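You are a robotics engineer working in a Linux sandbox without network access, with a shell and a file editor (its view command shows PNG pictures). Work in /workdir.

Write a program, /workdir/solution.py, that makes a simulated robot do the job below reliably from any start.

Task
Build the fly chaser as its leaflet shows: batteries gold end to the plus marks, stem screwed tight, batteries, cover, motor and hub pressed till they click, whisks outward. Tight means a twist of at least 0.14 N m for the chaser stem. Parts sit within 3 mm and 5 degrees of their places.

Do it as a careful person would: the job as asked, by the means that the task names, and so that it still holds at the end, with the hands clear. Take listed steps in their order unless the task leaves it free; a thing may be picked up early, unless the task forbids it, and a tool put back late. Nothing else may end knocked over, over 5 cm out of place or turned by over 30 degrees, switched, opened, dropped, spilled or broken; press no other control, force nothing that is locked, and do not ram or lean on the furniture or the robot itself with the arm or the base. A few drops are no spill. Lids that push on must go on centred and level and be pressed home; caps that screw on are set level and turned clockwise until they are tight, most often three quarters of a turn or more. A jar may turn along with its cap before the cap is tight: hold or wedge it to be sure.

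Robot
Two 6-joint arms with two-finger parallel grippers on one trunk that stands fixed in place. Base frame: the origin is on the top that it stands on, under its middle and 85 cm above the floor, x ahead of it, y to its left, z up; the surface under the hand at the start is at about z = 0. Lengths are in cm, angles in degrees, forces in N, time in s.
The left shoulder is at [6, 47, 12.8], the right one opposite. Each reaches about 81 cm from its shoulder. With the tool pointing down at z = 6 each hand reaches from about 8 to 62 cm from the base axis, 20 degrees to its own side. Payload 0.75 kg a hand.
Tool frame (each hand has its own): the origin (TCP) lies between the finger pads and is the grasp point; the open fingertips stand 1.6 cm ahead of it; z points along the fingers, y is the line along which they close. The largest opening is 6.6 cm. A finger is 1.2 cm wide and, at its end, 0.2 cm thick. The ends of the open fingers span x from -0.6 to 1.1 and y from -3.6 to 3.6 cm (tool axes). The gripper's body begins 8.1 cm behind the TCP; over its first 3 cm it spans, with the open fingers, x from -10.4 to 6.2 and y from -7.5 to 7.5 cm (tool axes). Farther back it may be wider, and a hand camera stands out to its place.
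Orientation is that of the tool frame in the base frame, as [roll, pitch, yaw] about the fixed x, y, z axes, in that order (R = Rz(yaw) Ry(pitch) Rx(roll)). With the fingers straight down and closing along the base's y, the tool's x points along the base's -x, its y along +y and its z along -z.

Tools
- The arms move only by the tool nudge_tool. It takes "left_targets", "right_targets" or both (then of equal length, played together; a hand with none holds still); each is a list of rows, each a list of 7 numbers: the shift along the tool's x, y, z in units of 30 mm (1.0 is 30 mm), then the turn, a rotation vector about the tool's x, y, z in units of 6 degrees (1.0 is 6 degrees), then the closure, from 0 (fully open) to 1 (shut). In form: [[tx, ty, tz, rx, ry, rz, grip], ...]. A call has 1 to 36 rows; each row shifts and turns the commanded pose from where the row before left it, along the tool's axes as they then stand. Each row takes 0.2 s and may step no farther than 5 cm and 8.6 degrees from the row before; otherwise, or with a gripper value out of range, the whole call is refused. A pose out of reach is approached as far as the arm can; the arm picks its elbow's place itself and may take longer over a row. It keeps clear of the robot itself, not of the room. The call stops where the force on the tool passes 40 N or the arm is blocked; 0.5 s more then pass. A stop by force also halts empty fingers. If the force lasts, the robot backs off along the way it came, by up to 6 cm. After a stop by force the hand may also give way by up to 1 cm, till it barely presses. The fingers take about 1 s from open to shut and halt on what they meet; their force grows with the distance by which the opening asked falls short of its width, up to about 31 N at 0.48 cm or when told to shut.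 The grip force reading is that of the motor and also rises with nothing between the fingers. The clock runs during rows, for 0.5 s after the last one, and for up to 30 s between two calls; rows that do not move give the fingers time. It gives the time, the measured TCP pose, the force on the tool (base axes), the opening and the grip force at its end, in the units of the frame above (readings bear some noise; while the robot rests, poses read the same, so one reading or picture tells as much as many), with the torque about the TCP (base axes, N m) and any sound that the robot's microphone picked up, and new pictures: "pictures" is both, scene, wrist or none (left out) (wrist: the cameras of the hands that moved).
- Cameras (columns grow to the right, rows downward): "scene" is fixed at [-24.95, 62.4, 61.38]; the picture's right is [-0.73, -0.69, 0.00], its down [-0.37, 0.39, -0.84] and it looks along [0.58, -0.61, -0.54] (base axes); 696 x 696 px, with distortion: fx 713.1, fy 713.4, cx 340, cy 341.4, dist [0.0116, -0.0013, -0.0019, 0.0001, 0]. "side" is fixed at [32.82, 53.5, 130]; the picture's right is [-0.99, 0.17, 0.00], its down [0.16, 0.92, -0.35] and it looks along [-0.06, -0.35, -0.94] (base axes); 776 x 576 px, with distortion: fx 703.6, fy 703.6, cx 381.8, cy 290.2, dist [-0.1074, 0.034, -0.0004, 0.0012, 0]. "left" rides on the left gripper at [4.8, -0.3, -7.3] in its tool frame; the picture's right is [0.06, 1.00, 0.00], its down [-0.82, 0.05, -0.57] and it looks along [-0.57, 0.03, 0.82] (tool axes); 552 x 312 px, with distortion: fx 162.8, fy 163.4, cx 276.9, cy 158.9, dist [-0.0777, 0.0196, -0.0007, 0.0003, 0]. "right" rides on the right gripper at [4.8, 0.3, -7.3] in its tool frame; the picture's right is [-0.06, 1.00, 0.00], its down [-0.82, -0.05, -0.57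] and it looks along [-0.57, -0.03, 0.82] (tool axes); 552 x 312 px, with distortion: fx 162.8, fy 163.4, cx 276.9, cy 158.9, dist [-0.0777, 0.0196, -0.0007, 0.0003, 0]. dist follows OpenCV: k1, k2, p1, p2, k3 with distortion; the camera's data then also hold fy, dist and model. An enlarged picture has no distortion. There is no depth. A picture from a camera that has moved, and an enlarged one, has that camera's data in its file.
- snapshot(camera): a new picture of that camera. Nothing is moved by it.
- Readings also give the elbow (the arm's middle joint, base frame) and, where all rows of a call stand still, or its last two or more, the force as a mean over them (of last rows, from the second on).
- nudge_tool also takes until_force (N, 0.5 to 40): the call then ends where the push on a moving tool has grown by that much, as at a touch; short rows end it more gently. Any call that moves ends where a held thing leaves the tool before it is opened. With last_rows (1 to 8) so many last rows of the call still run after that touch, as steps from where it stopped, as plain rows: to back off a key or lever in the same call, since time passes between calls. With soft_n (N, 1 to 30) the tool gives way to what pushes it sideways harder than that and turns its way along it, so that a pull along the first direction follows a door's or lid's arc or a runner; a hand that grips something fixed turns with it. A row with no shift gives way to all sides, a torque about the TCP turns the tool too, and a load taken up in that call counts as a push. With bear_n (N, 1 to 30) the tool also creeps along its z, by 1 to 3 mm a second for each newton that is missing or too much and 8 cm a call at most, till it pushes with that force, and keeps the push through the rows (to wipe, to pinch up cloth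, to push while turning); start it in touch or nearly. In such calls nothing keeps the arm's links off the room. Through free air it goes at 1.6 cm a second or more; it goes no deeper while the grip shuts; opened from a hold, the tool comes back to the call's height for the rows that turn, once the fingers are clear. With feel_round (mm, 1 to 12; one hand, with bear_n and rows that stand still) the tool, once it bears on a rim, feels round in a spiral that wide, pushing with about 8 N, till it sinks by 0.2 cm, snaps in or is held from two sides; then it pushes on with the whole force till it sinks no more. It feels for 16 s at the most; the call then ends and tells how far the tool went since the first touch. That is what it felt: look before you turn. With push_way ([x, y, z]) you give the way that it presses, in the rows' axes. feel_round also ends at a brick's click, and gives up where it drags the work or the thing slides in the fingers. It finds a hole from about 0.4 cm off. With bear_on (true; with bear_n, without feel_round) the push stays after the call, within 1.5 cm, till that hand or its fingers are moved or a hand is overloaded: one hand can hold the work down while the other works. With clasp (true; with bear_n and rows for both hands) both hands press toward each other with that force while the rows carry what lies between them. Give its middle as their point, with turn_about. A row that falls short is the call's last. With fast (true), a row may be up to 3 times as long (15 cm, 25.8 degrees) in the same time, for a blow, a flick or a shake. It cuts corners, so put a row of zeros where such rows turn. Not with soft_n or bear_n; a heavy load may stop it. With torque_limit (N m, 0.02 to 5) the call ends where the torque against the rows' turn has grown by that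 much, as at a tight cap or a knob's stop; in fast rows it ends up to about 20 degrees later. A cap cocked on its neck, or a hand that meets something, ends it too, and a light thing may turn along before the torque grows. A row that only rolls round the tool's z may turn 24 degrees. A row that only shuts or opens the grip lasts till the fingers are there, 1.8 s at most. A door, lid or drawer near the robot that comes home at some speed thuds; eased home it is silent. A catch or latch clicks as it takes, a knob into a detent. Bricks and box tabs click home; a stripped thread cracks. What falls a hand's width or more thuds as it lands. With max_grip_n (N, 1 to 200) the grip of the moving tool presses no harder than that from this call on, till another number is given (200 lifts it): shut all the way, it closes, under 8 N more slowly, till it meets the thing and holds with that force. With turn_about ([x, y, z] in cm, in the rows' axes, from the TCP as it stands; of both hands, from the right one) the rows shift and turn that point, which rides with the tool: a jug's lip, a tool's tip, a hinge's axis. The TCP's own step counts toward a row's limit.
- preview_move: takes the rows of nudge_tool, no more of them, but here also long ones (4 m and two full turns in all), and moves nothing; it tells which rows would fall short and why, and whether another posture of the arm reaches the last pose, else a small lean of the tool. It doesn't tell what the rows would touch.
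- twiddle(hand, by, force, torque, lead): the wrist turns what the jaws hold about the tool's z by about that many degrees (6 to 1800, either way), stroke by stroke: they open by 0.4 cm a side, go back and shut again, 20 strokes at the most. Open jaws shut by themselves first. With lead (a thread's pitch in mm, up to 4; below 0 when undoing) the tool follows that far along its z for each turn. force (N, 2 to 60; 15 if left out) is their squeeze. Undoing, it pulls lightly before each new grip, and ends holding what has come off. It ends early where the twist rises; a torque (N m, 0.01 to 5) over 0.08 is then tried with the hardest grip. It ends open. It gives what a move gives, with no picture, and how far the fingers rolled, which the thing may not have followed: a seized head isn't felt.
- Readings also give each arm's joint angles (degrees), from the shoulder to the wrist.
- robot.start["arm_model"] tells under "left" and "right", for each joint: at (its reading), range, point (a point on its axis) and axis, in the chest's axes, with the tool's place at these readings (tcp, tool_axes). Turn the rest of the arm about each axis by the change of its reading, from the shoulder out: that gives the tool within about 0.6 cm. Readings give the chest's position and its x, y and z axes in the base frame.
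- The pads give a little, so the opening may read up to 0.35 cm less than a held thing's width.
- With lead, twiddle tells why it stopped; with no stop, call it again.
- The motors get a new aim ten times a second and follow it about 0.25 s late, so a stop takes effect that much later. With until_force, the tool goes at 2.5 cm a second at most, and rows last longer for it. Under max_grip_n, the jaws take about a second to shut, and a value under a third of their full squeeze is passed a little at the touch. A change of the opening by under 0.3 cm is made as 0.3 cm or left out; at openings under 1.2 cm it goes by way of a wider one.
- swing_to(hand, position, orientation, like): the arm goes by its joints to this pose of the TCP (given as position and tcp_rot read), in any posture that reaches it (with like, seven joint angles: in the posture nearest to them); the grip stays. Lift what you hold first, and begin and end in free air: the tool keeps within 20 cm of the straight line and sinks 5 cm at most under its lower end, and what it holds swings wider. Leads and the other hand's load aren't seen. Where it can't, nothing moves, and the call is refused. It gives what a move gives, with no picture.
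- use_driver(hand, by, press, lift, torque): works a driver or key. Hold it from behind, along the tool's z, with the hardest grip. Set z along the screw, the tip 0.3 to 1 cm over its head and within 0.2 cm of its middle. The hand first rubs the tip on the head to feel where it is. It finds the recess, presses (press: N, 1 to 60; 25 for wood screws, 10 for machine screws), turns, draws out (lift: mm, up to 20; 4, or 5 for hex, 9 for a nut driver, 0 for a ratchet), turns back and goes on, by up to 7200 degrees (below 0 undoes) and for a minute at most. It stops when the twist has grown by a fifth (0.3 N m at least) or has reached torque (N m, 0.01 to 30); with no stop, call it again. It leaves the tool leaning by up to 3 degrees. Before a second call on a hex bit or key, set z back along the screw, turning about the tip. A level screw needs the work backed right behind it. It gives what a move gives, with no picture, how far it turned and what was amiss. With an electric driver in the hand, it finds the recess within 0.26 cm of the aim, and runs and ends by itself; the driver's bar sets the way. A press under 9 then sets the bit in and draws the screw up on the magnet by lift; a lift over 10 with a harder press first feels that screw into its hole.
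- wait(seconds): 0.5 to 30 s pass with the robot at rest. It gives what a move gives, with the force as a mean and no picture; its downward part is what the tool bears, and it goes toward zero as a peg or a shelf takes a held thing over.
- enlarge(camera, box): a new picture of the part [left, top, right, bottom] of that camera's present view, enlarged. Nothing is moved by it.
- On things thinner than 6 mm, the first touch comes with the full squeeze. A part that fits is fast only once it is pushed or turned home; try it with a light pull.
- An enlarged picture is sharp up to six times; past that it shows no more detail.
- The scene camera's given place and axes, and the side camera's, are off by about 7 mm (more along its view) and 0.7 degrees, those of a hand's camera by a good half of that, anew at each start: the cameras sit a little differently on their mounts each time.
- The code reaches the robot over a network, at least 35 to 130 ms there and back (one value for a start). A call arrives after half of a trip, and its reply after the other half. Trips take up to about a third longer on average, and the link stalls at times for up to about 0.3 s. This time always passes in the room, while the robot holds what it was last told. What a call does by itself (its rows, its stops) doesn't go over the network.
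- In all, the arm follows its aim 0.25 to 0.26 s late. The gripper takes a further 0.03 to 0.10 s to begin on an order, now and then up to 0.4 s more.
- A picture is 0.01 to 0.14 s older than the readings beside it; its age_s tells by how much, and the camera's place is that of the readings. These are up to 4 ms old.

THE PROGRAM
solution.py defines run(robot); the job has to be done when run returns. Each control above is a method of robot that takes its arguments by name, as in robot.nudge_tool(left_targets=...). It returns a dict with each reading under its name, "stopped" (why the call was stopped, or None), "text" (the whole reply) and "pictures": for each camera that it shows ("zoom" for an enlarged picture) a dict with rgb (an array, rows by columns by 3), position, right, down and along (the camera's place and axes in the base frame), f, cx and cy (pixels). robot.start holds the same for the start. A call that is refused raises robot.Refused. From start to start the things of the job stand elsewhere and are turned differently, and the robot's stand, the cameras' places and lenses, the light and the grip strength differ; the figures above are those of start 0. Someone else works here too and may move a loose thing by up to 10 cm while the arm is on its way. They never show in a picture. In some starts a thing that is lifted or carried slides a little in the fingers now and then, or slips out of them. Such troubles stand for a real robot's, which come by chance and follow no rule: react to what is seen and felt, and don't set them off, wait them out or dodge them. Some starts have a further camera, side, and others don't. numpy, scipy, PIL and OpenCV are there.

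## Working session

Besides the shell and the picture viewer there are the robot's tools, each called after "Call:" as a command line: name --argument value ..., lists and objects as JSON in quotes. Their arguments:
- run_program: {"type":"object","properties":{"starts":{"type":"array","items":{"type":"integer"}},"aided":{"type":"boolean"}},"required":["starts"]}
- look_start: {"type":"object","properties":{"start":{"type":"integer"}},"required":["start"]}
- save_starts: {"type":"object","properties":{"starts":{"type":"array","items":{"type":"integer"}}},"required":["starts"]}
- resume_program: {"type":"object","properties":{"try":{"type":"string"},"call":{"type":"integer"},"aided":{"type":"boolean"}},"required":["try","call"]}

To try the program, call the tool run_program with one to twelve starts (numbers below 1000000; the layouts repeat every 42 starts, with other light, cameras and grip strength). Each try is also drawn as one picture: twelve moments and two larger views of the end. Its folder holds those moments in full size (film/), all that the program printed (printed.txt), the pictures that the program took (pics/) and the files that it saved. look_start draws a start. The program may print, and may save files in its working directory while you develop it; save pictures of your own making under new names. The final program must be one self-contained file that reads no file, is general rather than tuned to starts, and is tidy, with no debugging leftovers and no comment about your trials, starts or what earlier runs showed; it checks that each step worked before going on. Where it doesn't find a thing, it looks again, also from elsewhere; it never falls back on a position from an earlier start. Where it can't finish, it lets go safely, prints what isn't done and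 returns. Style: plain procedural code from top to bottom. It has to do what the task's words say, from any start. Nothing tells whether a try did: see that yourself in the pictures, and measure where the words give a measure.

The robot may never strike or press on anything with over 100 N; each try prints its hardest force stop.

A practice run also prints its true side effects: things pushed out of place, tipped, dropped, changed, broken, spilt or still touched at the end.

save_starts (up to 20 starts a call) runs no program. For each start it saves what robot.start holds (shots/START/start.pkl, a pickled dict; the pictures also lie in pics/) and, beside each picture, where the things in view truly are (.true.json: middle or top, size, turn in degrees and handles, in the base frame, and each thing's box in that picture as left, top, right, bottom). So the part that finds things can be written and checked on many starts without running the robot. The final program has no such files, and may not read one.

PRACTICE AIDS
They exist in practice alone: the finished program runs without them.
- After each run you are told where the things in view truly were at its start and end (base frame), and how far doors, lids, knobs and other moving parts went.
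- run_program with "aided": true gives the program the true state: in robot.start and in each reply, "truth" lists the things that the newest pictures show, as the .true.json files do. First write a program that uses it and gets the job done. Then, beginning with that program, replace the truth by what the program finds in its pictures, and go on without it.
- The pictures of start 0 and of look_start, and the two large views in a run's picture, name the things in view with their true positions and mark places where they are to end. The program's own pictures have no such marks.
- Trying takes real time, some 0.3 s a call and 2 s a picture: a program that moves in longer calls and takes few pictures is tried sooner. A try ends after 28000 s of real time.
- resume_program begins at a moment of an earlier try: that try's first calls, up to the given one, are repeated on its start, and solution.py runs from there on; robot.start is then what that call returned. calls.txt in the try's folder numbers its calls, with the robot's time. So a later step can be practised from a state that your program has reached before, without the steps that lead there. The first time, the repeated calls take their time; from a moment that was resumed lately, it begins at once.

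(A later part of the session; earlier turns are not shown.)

```bash
cd /workdir && cat dev/shapes_p.py && cat dev/k0.py && cat dev/m_parts.py
```

```text
"""parametric shapes for measuring"""
exec(open('/workdir/src/a_math.py').read())
NOTHING, HIDDEN, TEAL, RED, PINK, BLUE, GOLD, BLACK, WHITE, WOOD, HOLE, STEEL = range(12)
PLAIN=(TEAL,RED,PINK,BLUE,BLACK)
def box(x, y, z, fillet=0.0):
    corners = np.array([(a, b, c) for a in x for b in y for c in z], float)
    if not fillet:
        return corners
    signs = np.sign(corners - corners.mean(0))
    ways = unit([w for w in np.ndindex(3, 3, 3) if max(w) == 2])
    return (corners[:, None] + fillet * signs[:, None] * (ways - 1)).reshape(-1, 3)
def lathe(profile, at=(0, 0), n=32):
    a = np.arange(n) * 2 * np.pi / n
    return np.array([(at[0] + r * c, at[1] + r * s, z) for r, z in profile for c, s in zip(np.cos(a), np.sin(a))])
def prism(corners, z):
    return np.array([(x, y, h) for x, y in corners for h in z], float)
def make_shape(solids):
    points, edges, sides, planes, balls = [], [], [], [], []
    for paint, corners in solids:
        hull = ConvexHull(corners)
        face, k = np.nonzero(hull.neighbors > np.arange(len(hull.neighbors))[:, None])
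        normals = hull.equations[np.c_[face, hull.neighbors[face, k]], :3]
        bent = np.sum(normals[:, 0] * normals[:, 1], 1) < 0.99999
        edges.append(hull.simplices[face[:, None], (k[:, None] + [1, 2]) % 3][bent] + sum(map(len, points)))
        sides.append(normals[bent])
        points.append(corners)
        planes.append(np.unique(hull.equations.round(5), axis=0).astype(np.float32))
        middle = (corners.min(0) + corners.max(0)) / 2
        balls.append([*middle, norm(corners - middle).max()])
    sides = np.concatenate(sides)
    return dict(points=np.concatenate(points), edges=np.concatenate(edges), sides=sides, planes=planes,
                sharp=np.sum(sides[:, 0] * sides[:, 1], 1) < 0.75, balls=np.array(balls),
                paint=np.array([paint for paint, _ in solids]))
exec(open('/workdir/src/c_fit.py').read())
def mkview(p):
    return dict(T=pose(Rotation.from_matrix(np.column_stack([p['right'],p['down'],p['along']])).as_matrix(),p['position']),f=p['f'],c=np.array([p['cx'],p['cy']]),rgb=cv2.GaussianBlur(p['rgb'].astype(np.float32),(0,0),0.7))
def draw(view,bodies,scale=2,lines=None):
    im=cv2.resize(view['rgb'][...,::-1].clip(0,255).astype(np.uint8),None,fx=scale,fy=scale,interpolation=cv2.INTER_CUBIC)
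    for b in bodies:
        if not b.get('used','info' in b): continue
        l=outline(view,b,bodies+view.get('hiders',[]),1500)
        if len(l['px'])==0: continue
        edge_scores(view,l,4); e,w,_,_=pull(view,b,l,1.2)
        for p,ww in zip(l['px'],w):
            cv2.circle(im,tuple(np.rint(((p+.5)*scale-.5)*16).astype(int)),14,(0,255,0) if ww>.4 else (255,0,255),-1,cv2.LINE_AA,4)
    return im
def mont(ims,cols,out,w=None):
    if w: ims=[cv2.resize(i,(w,int(i.shape[0]*w/i.shape[1])),interpolation=cv2.INTER_AREA) for i in ims]
    H=max(i.shape[0] for i in ims);W=max(i.shape[1] for i in ims)
    ims=[np.pad(i,((0,H-i.shape[0]),(0,W-i.shape[1]),(0,0))) for i in ims]
    ims+= [ims[0]*0]*((-len(ims))%cols)
    cv2.imwrite(out,np.vstack([np.hstack(ims[i:i+cols]) for i in range(0,len(ims),cols)]))
def fit_dims(build,par,free,obs,iters=4,width=5,sig=0.15):
    """obs: list of (views, body, others); refines par and the body poses together"""
    par=dict(par); p0=dict(par)
    for it in range(iters):
        sh=make_shape(build(par)); P0=sh['points']
        dP=[(np.concatenate([c for _,c in build({**par,k:par[k]+1e-3})])-P0)/1e-3 for k in free]
        H=np.eye(len(free))/sig**2; g=np.array([(p0[k]-par[k])/sig**2 for k in free]); back=[]
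        for views,body,others in obs:
            body['shape']=sh; Js=[];es=[];ws=[]
            for v in views:
                l=outline(v,body,[body]+others+v.get('hiders',[]),900)
                if len(l['px'])<4: continue
                edge_scores(v,l,width*2); e,w,sl,wd=pull(v,body,l,max(1.0,width*(1-it/max(iters-2,1))))
                E=sh['edges'][l['edge']];t=l['part'][:,None]
                Jp=np.column_stack([np.sum(((d[E[:,0]]*(1-t)+d[E[:,1]]*t)@body['T'][:3,:3].T)*sl,1) for d in dP])
                Js.append(np.c_[sl,np.radians(np.cross(wd-body['T'][:3,3],sl)),Jp]);es.append(e);ws.append(w)
            if not Js: continue
            J=np.vstack(Js);e=np.concatenate(es);w=np.concatenate(ws)/2
            A=J.T@(J*w[:,None]);b=J.T@(e*w);A[:6,:6]+=body['info'];Ai=np.linalg.inv(A[:6,:6])
            H+=A[6:,6:]-A[6:,:6]@Ai@A[:6,6:];g+=b[6:]-A[6:,:6]@Ai@b[:6];back.append((body,Ai,A[:6,6:],b[:6]))
        s=np.linalg.solve(H,g)
        for k,d in zip(free,s):par[k]+=d
        for body,Ai,B,b in back: body['T']=moved(body['T'],Ai@(b-B@s))
    sd=np.sqrt(np.diag(np.linalg.inv(H)))
    print(', '.join(f'{k}={par[k]:.3f}({d:.3f})' for k,d in zip(free,sd)))
    sh=make_shape(build(par))
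    for _,body,_ in obs: body['shape']=sh
    return par
np.set_printoptions(precision=2,suppress=True,linewidth=200)
"""early helper lib for experiments"""
import numpy as np, cv2, pickle, time
from scipy.spatial.transform import Rotation as Ro
np.set_printoptions(precision=2,suppress=True,linewidth=200)
SIGN={'left':np.array([-1,1,1,-1,1,-1.]),'right':np.ones(6)}
SH={'left':np.array([6,47,12.8]),'right':np.array([6,-47,12.8])}
LO=np.array([-175,-104,2,-175,-105,-175.]);HI=np.array([175,70,178,175,126,175.])
def rx(a): a=np.radians(a);c,s=np.cos(a),np.sin(a);return np.array([[1,0,0],[0,c,-s],[0,s,c]])
def ry(a): a=np.radians(a);c,s=np.cos(a),np.sin(a);return np.array([[c,0,s],[0,1,0],[-s,0,c]])
def rz(a): a=np.radians(a);c,s=np.cos(a),np.sin(a);return np.array([[c,-s,0],[s,c,0],[0,0,1]])
def pose(R=None,p=(0,0,0)):
    T=np.eye(4)
    if R is not None:T[:3,:3]=R
    T[:3,3]=p;return T
def inv(T): return pose(T[:3,:3].T,-T[:3,:3].T@T[:3,3])
def unit(v): v=np.asarray(v,float);return v/np.linalg.norm(v)
def rv(R): return np.degrees(Ro.from_matrix(R).as_rotvec())
def rm(v): return Ro.from_rotvec(np.radians(v)).as_matrix()
def fk(h,q):
    a=q*SIGN[h]
    R=rz(a[0])@ry(a[1]);p=SH[h]+R@[5.955,0,30]
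    R=R@ry(a[2]);p=p+R@[0,0,30]
    R=R@rz(a[3])@ry(a[4])@rz(a[5])
    return pose(R,p+R@[0,0,19.98])
def ik(h,T,near):
    w=T[:3,3]-19.98*T[:3,2]-SH[h]
    a0=np.degrees(np.arctan2(w[1],w[0]));r=np.hypot(w[0],w[1]);d=np.linalg.norm(w)
    L1=np.hypot(5.955,30);off=np.degrees(np.arctan2(5.955,30))
    c=(d*d-L1*L1-900)/(60*L1)
    if abs(c)>1:return None
    e=np.arccos(c)
    a1=np.degrees(np.arctan2(r,w[2])-np.arctan2(30*np.sin(e),L1+30*c))-off
    a2=np.degrees(e)+off
    M=(rz(a0)@ry(a1+a2)).T@T[:3,:3]
    best=None
    for s in(1,-1):
        a4=s*np.degrees(np.arccos(np.clip(M[2,2],-1,1)))
        a3=np.degrees(np.arctan2(s*M[1,2],s*M[0,2]));a5=np.degrees(np.arctan2(s*M[2,1],-s*M[2,0]))
        q=np.array([a0,a1,a2,a3,a4,a5])*SIGN[h]
        if (q>LO+2).all() and (q<HI-2).all():
            if best is None or np.abs(q-near)[:5].sum()<np.abs(best-near)[:5].sum():best=q
    return best
S={}
def take(r):
    if 'left_position' in r:
        S['r']=r
    return r
def init(robot):
    S['robot']=robot;take(robot.start);S['grip']={'left':0,'right':0};S['log']=[];S['n']=0
    S['cam']={h:inv(tcp(h))@campose(robot.start['pictures'][h]) for h in SH} if robot.start.get('pictures') and 'left' in robot.start['pictures'] else None
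def campose(p): return pose(np.column_stack([p['right'],p['down'],p['along']]),p['position'])
def tcp(h,r=None):
    r=r or S['r'];return pose(Ro.from_euler('xyz',r[h+'_tcp_rot'],degrees=True).as_matrix(),r[h+'_position'])
def joints(h,r=None): return np.delete((r or S['r'])[h+'_joint angles'],2)
def rows_of(Ts,g):
    out=[]
    for A,B in zip(Ts[:-1],Ts[1:]):
        D=inv(A)@B;out.append([*map(float,D[:3,3]/3),*map(float,rv(D[:3,:3])/6),float(g)])
    return out
def send(h,rows,**k):
    r=None
    for i in range(0,len(rows),36):
        r=take(S['robot'].nudge_tool(**{h+'_targets':rows[i:i+36]},pictures='none',**k))
        if r['stopped']: print('stopped',r['stopped']);break
    return r
def line(h,T,step=3,ang=7,**k):
    A=tcp(h);v=rv(A[:3,:3].T@T[:3,:3]);n=int(max(np.linalg.norm(T[:3,3]-A[:3,3])/step,np.linalg.norm(v)/ang))+1
    Ts=[pose(A[:3,:3]@rm(v*t),A[:3,3]+(T[:3,3]-A[:3,3])*t) for t in np.linspace(0,1,n+1)]
    return send(h,rows_of(Ts,S['grip'][h]),**k)
def jmove(h,T,step=3.5,ang=8):
    q0=joints(h);q1=ik(h,T,q0)
    if q1 is None: print('no ik');return None
    n=1
    while True:
        Ts=[fk(h,q0+(q1-q0)*t) for t in np.linspace(0,1,n+1)]
        rows=np.array(rows_of(Ts,S['grip'][h]))
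        if np.linalg.norm(rows[:,:3],axis=1).max()*3<step and np.linalg.norm(rows[:,3:6],axis=1).max()*6<ang:break
        n+=1
    return send(h,rows.tolist())
def grip(h,opening,**k):
    S['grip'][h]=float(np.clip(1-opening/6.6,0,1));return send(h,[[0]*6+[S['grip'][h]]],**k)
def down(yaw=0,pitch=0,roll=0): return rz(yaw)@ry(180)@ry(pitch)@rx(roll)
def look_pose(h,P,R,dist):
    C=S['cam'][h];return pose(R,np.array(P)-R@(C[:3,3]+dist*C[:3,2]))
def zoom(h,P=None,mag=3,uv=None,tag=''):
    if uv is None:
        c=inv(tcp(h)@S['cam'][h])@[*P,1];uv=(276.9+162.8*c[0]/c[2],158.9+163.4*c[1]/c[2])
    w,hh=276/mag,156/mag
    r=S['robot'].enlarge(camera=h,box=[int(round(a)) for a in(uv[0]-w,uv[1]-hh,uv[0]+w,uv[1]+hh)])
    return keep(r['pictures']['zoom'],h,tag)
def snap(h,tag=''):
    return keep(S['robot'].snapshot(camera=h)['pictures'][h],h,tag)
def keep(p,h,tag):
    S['n']+=1
    S['log'].append(dict(pic=p,hand=h,tag=tag,r={k:v for k,v in S['r'].items() if k not in('pictures','text')}))
    return p
def dump(): pickle.dump(dict(log=S['log'],start=S['robot'].start),open('log.pkl','wb'))
def truth(name):
    return [t for t in S['robot'].start['truth'] if name in t['name']]
exec(open('/workdir/dev/shapes_p.py').read())
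import pickle,time,json,sys
def log(r): return pickle.load(open(f'/workdir/runs/{r}/log.pkl','rb'))
def loadpic(f):
    p=json.load(open(f[:-3]+'json'));p['rgb']=cv2.imread(f)[...,::-1];return p
def hub(p):
    g=type('P',(),p)
    s=[(RED,lathe([(g.r,0),(g.r,g.h)])),(RED,box((-g.sx,g.sx),(-g.nw,g.nw),(0,g.h-.001))),(HOLE,lathe([(g.hr,-.005),(g.hr,g.h+.005)],n=16))]
    for k in(-1,1):
        s+=[(RED,box((k*g.x0,k*g.x1),(-g.bw,g.bw),(0,g.h))),(HOLE,box((k*g.sx-g.sw,k*g.sx+g.sw),(-g.sw,g.sw),(.5,g.h+.005)))]
    return s
def motor(p):
    g=type('P',(),p)
    return [(TEAL,lathe([(g.r-g.c0,0),(g.r,g.c0),(g.r,g.b0)])),(WHITE,lathe([(g.r+.005,g.b0),(g.r+.005,g.b1)])),(TEAL,lathe([(g.r,g.b1),(g.r,g.h-g.c1),(g.r-g.c2,g.h)])),(STEEL,lathe([(g.sr,g.h),(g.sr,g.top-.15),(g.sr-.1,g.top)],n=12)),(HOLE,lathe([(g.hr,-.005),(g.hr,1)],n=20))]
def batt(p):
    g=type('P',(),p)
    return [(BLUE,lathe([(g.r-.08,-2.5),(g.r,-2.42),(g.r,g.b)],n=24)),(GOLD,lathe([(g.r,g.b),(g.r,g.e-.08),(g.r-.08,g.e)],n=24)),(GOLD,lathe([(g.n,g.e),(g.n,2.5)],n=12))]
def cover(p):
    g=type('P',(),p)
    return [(WHITE,box((-g.L,g.L),(-g.W,g.W),(0,g.h))),(WHITE,box((-g.hl,g.hl),(-g.hw,g.hw),(g.h-.3,g.top),.15))]
def stem(p):
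    g=type('P',(),p)
    return [(STEEL,lathe([(g.r,0),(g.r,g.h)])),(STEEL,lathe([(g.sr,g.h),(g.sr,g.top-g.c),(g.sr-g.c2,g.top)],n=20))]
def whisk(p):
    g=type('P',(),p)
    e=g.L
    o=[(g.b,g.w0),(g.xm,g.wm),(e-g.c,g.we),(e-g.c*.3,g.we-g.c*.3),(e,g.we-g.c)]
    return [(BLACK,box((-g.b,g.b),(-g.by,g.by),(0,g.h),.12)),(BLACK,box((-g.p,g.p),(-g.p,g.p),(-g.d,.2),.1)),(PINK,prism(o+[(x,-y) for x,y in o],(g.z0,g.z1)))]+[(STEEL,lathe([(r,g.z1-.05),(r,g.z1+.01)],(x,0),20)) for x,r in((g.d1,g.r1),(g.d2,g.r2),(g.d3,g.r3))]
def go(name,build,par,items,fixed=(),info=spread(1.5,4),n=8):
    sh=make_shape(build(par));obs=[]
    for p,Ts in items:
        v=mkview(p);best=None
        for T in Ts:
            b=dict(shape=sh,T=T.copy(),info=info)
            slide_to(v,b,[b],130);fit([v],[b],30);slide_to(v,b,[b],20);fit([v],[b],12)
            if best is None or b['match']>best['match']:best=b
        obs.append(([v],best,[]))
    print(name,np.round([o[1]['match'] for o in obs],2))
    for k in range(2):
        par=fit_dims(build,par,[k for k in par if k not in fixed],[o for o in obs if o[1]['match']>.25],8,4)
        for o in obs: fit(o[0],[o[1]],16)
    print(np.round([o[1]['match'] for o in obs],2))
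    return [draw(o[0][0],[o[1]]) for o in obs]
def zs(D,tag): return [e['pic'] for e in D['log'] if e['tag']==tag and 'dist' not in e['pic']]
A,B,C,E=log('008_start10'),log('008_start40'),log('007_start2'),log('009_start2')
ims=[]
W=sys.argv[1:]
if 'hub' in W:
  ims+=go('hub',hub,dict(r=.9,h=1.6,sx=2.0,nw=.5,hr=.33,x0=1.28,x1=2.7,bw=.7,sw=.42),[(p,[pose(rot(-47*Z),(18.7,-24.6,.8))]) for p in zs(A,'hub')]+[(p,[pose(rot(165*Z)@rot(k*90*X),(27.8,-27.3,1))@shift(0,0,-.8) for k in(-1,1)]) for p in zs(B,'hub')],('x1',))[1:14:3]
if 'motor' in W:
  f=lambda c,y:[pose(rot((y+90*k)*Z)@rot(90*Y),c)@shift(0,0,-2.85) for k in range(4)]
  ims+=go('motor',motor,dict(r=1.7,c0=.1,b0=3,b1=3.6,h=4.4,c1=.4,c2=.3,sr=.25,top=5.7,hr=.65),[(p,f((35.3,-18,2.4),-136)) for p in zs(A,'motor')]+[(p,f((39.4,-22.9,2.4),-166)) for p in zs(B,'motor')]+[(loadpic(f'/workdir/runs/004_start2/pics/0{i}_zoom.png'),f((43.6,10.3,2.4),-117)) for i in('16','17')],('r',))[1::2]
if 'batt' in W:
  ims+=go('batt',batt,dict(r=.71,b=.6,e=2.38,n=.27),[(p,[pose(rot(-120*Z)@rot(90*Y),(22,39.7,1.5))]) for p in zs(C,'batt')])
if 'cover' in W:
  ims+=go('cover',cover,dict(L=3.75,W=3.35,h=2.3,hl=1.8,hw=.6,top=3.9),[(p,[pose(rot(-89*Z),(26.2,.4,.8))]) for p in zs(E,'cover')+[loadpic(f'/workdir/runs/004_start2/pics/0{i}_zoom.png') for i in('06','15')]],('L',))[1:6:2]
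if 'stem' in W:
  ims+=go('stem',stem,dict(r=1.1,h=12,sr=.6,top=13.4,c=.2,c2=.15),[(p,[pose(None,(37.7,1.2,.8))]) for p in zs(E,'stem')+[loadpic(f'/workdir/runs/004_start2/pics/0{i}_zoom.png') for i in('07','16')]],('top',))[1:8:2]
if 'whisk' in W:
  f=lambda c,y,t:[pose(rot(y*Z)@rot(k*t*X),c)@shift(-6.55,0,-.2) for k in(1,-1)]
  ims+=go('whisk',whisk,dict(b=.8,by=.8,h=1.6,p=.36,d=1.2,L=13.9,w0=.5,xm=9.5,wm=1.4,we=1.1,c=.6,z0=.45,z1=.7,d1=7.4,r1=.6,d2=9.7,r2=.82,d3=12.2,r3=.9),[(p,f((31.5,37.4,2.4),-89,0)[:1]) for p in zs(C,'whisk')]+[(loadpic(f'/workdir/runs/004_start2/pics/0{i}_zoom.png'),f((31.5,37.4,2.4),-89,0)[:1]) for i in('02','11')]+[(p,f((42.4,23.7,1.2),-105,178)[:1]) for p in zs(A,'plug')[:6]]+[(p,f((41.1,21.3,2),91,90)) for p in zs(B,'plug')[-6:]+zs(B,'whisk')[-3:]],('L',))[::2]
mont([i if i.shape[0]<700 else i[i.shape[0]//2-315:i.shape[0]//2+315,i.shape[1]//2-552:i.shape[1]//2+552] for i in ims],3,'/tmp/m.png',600)
```

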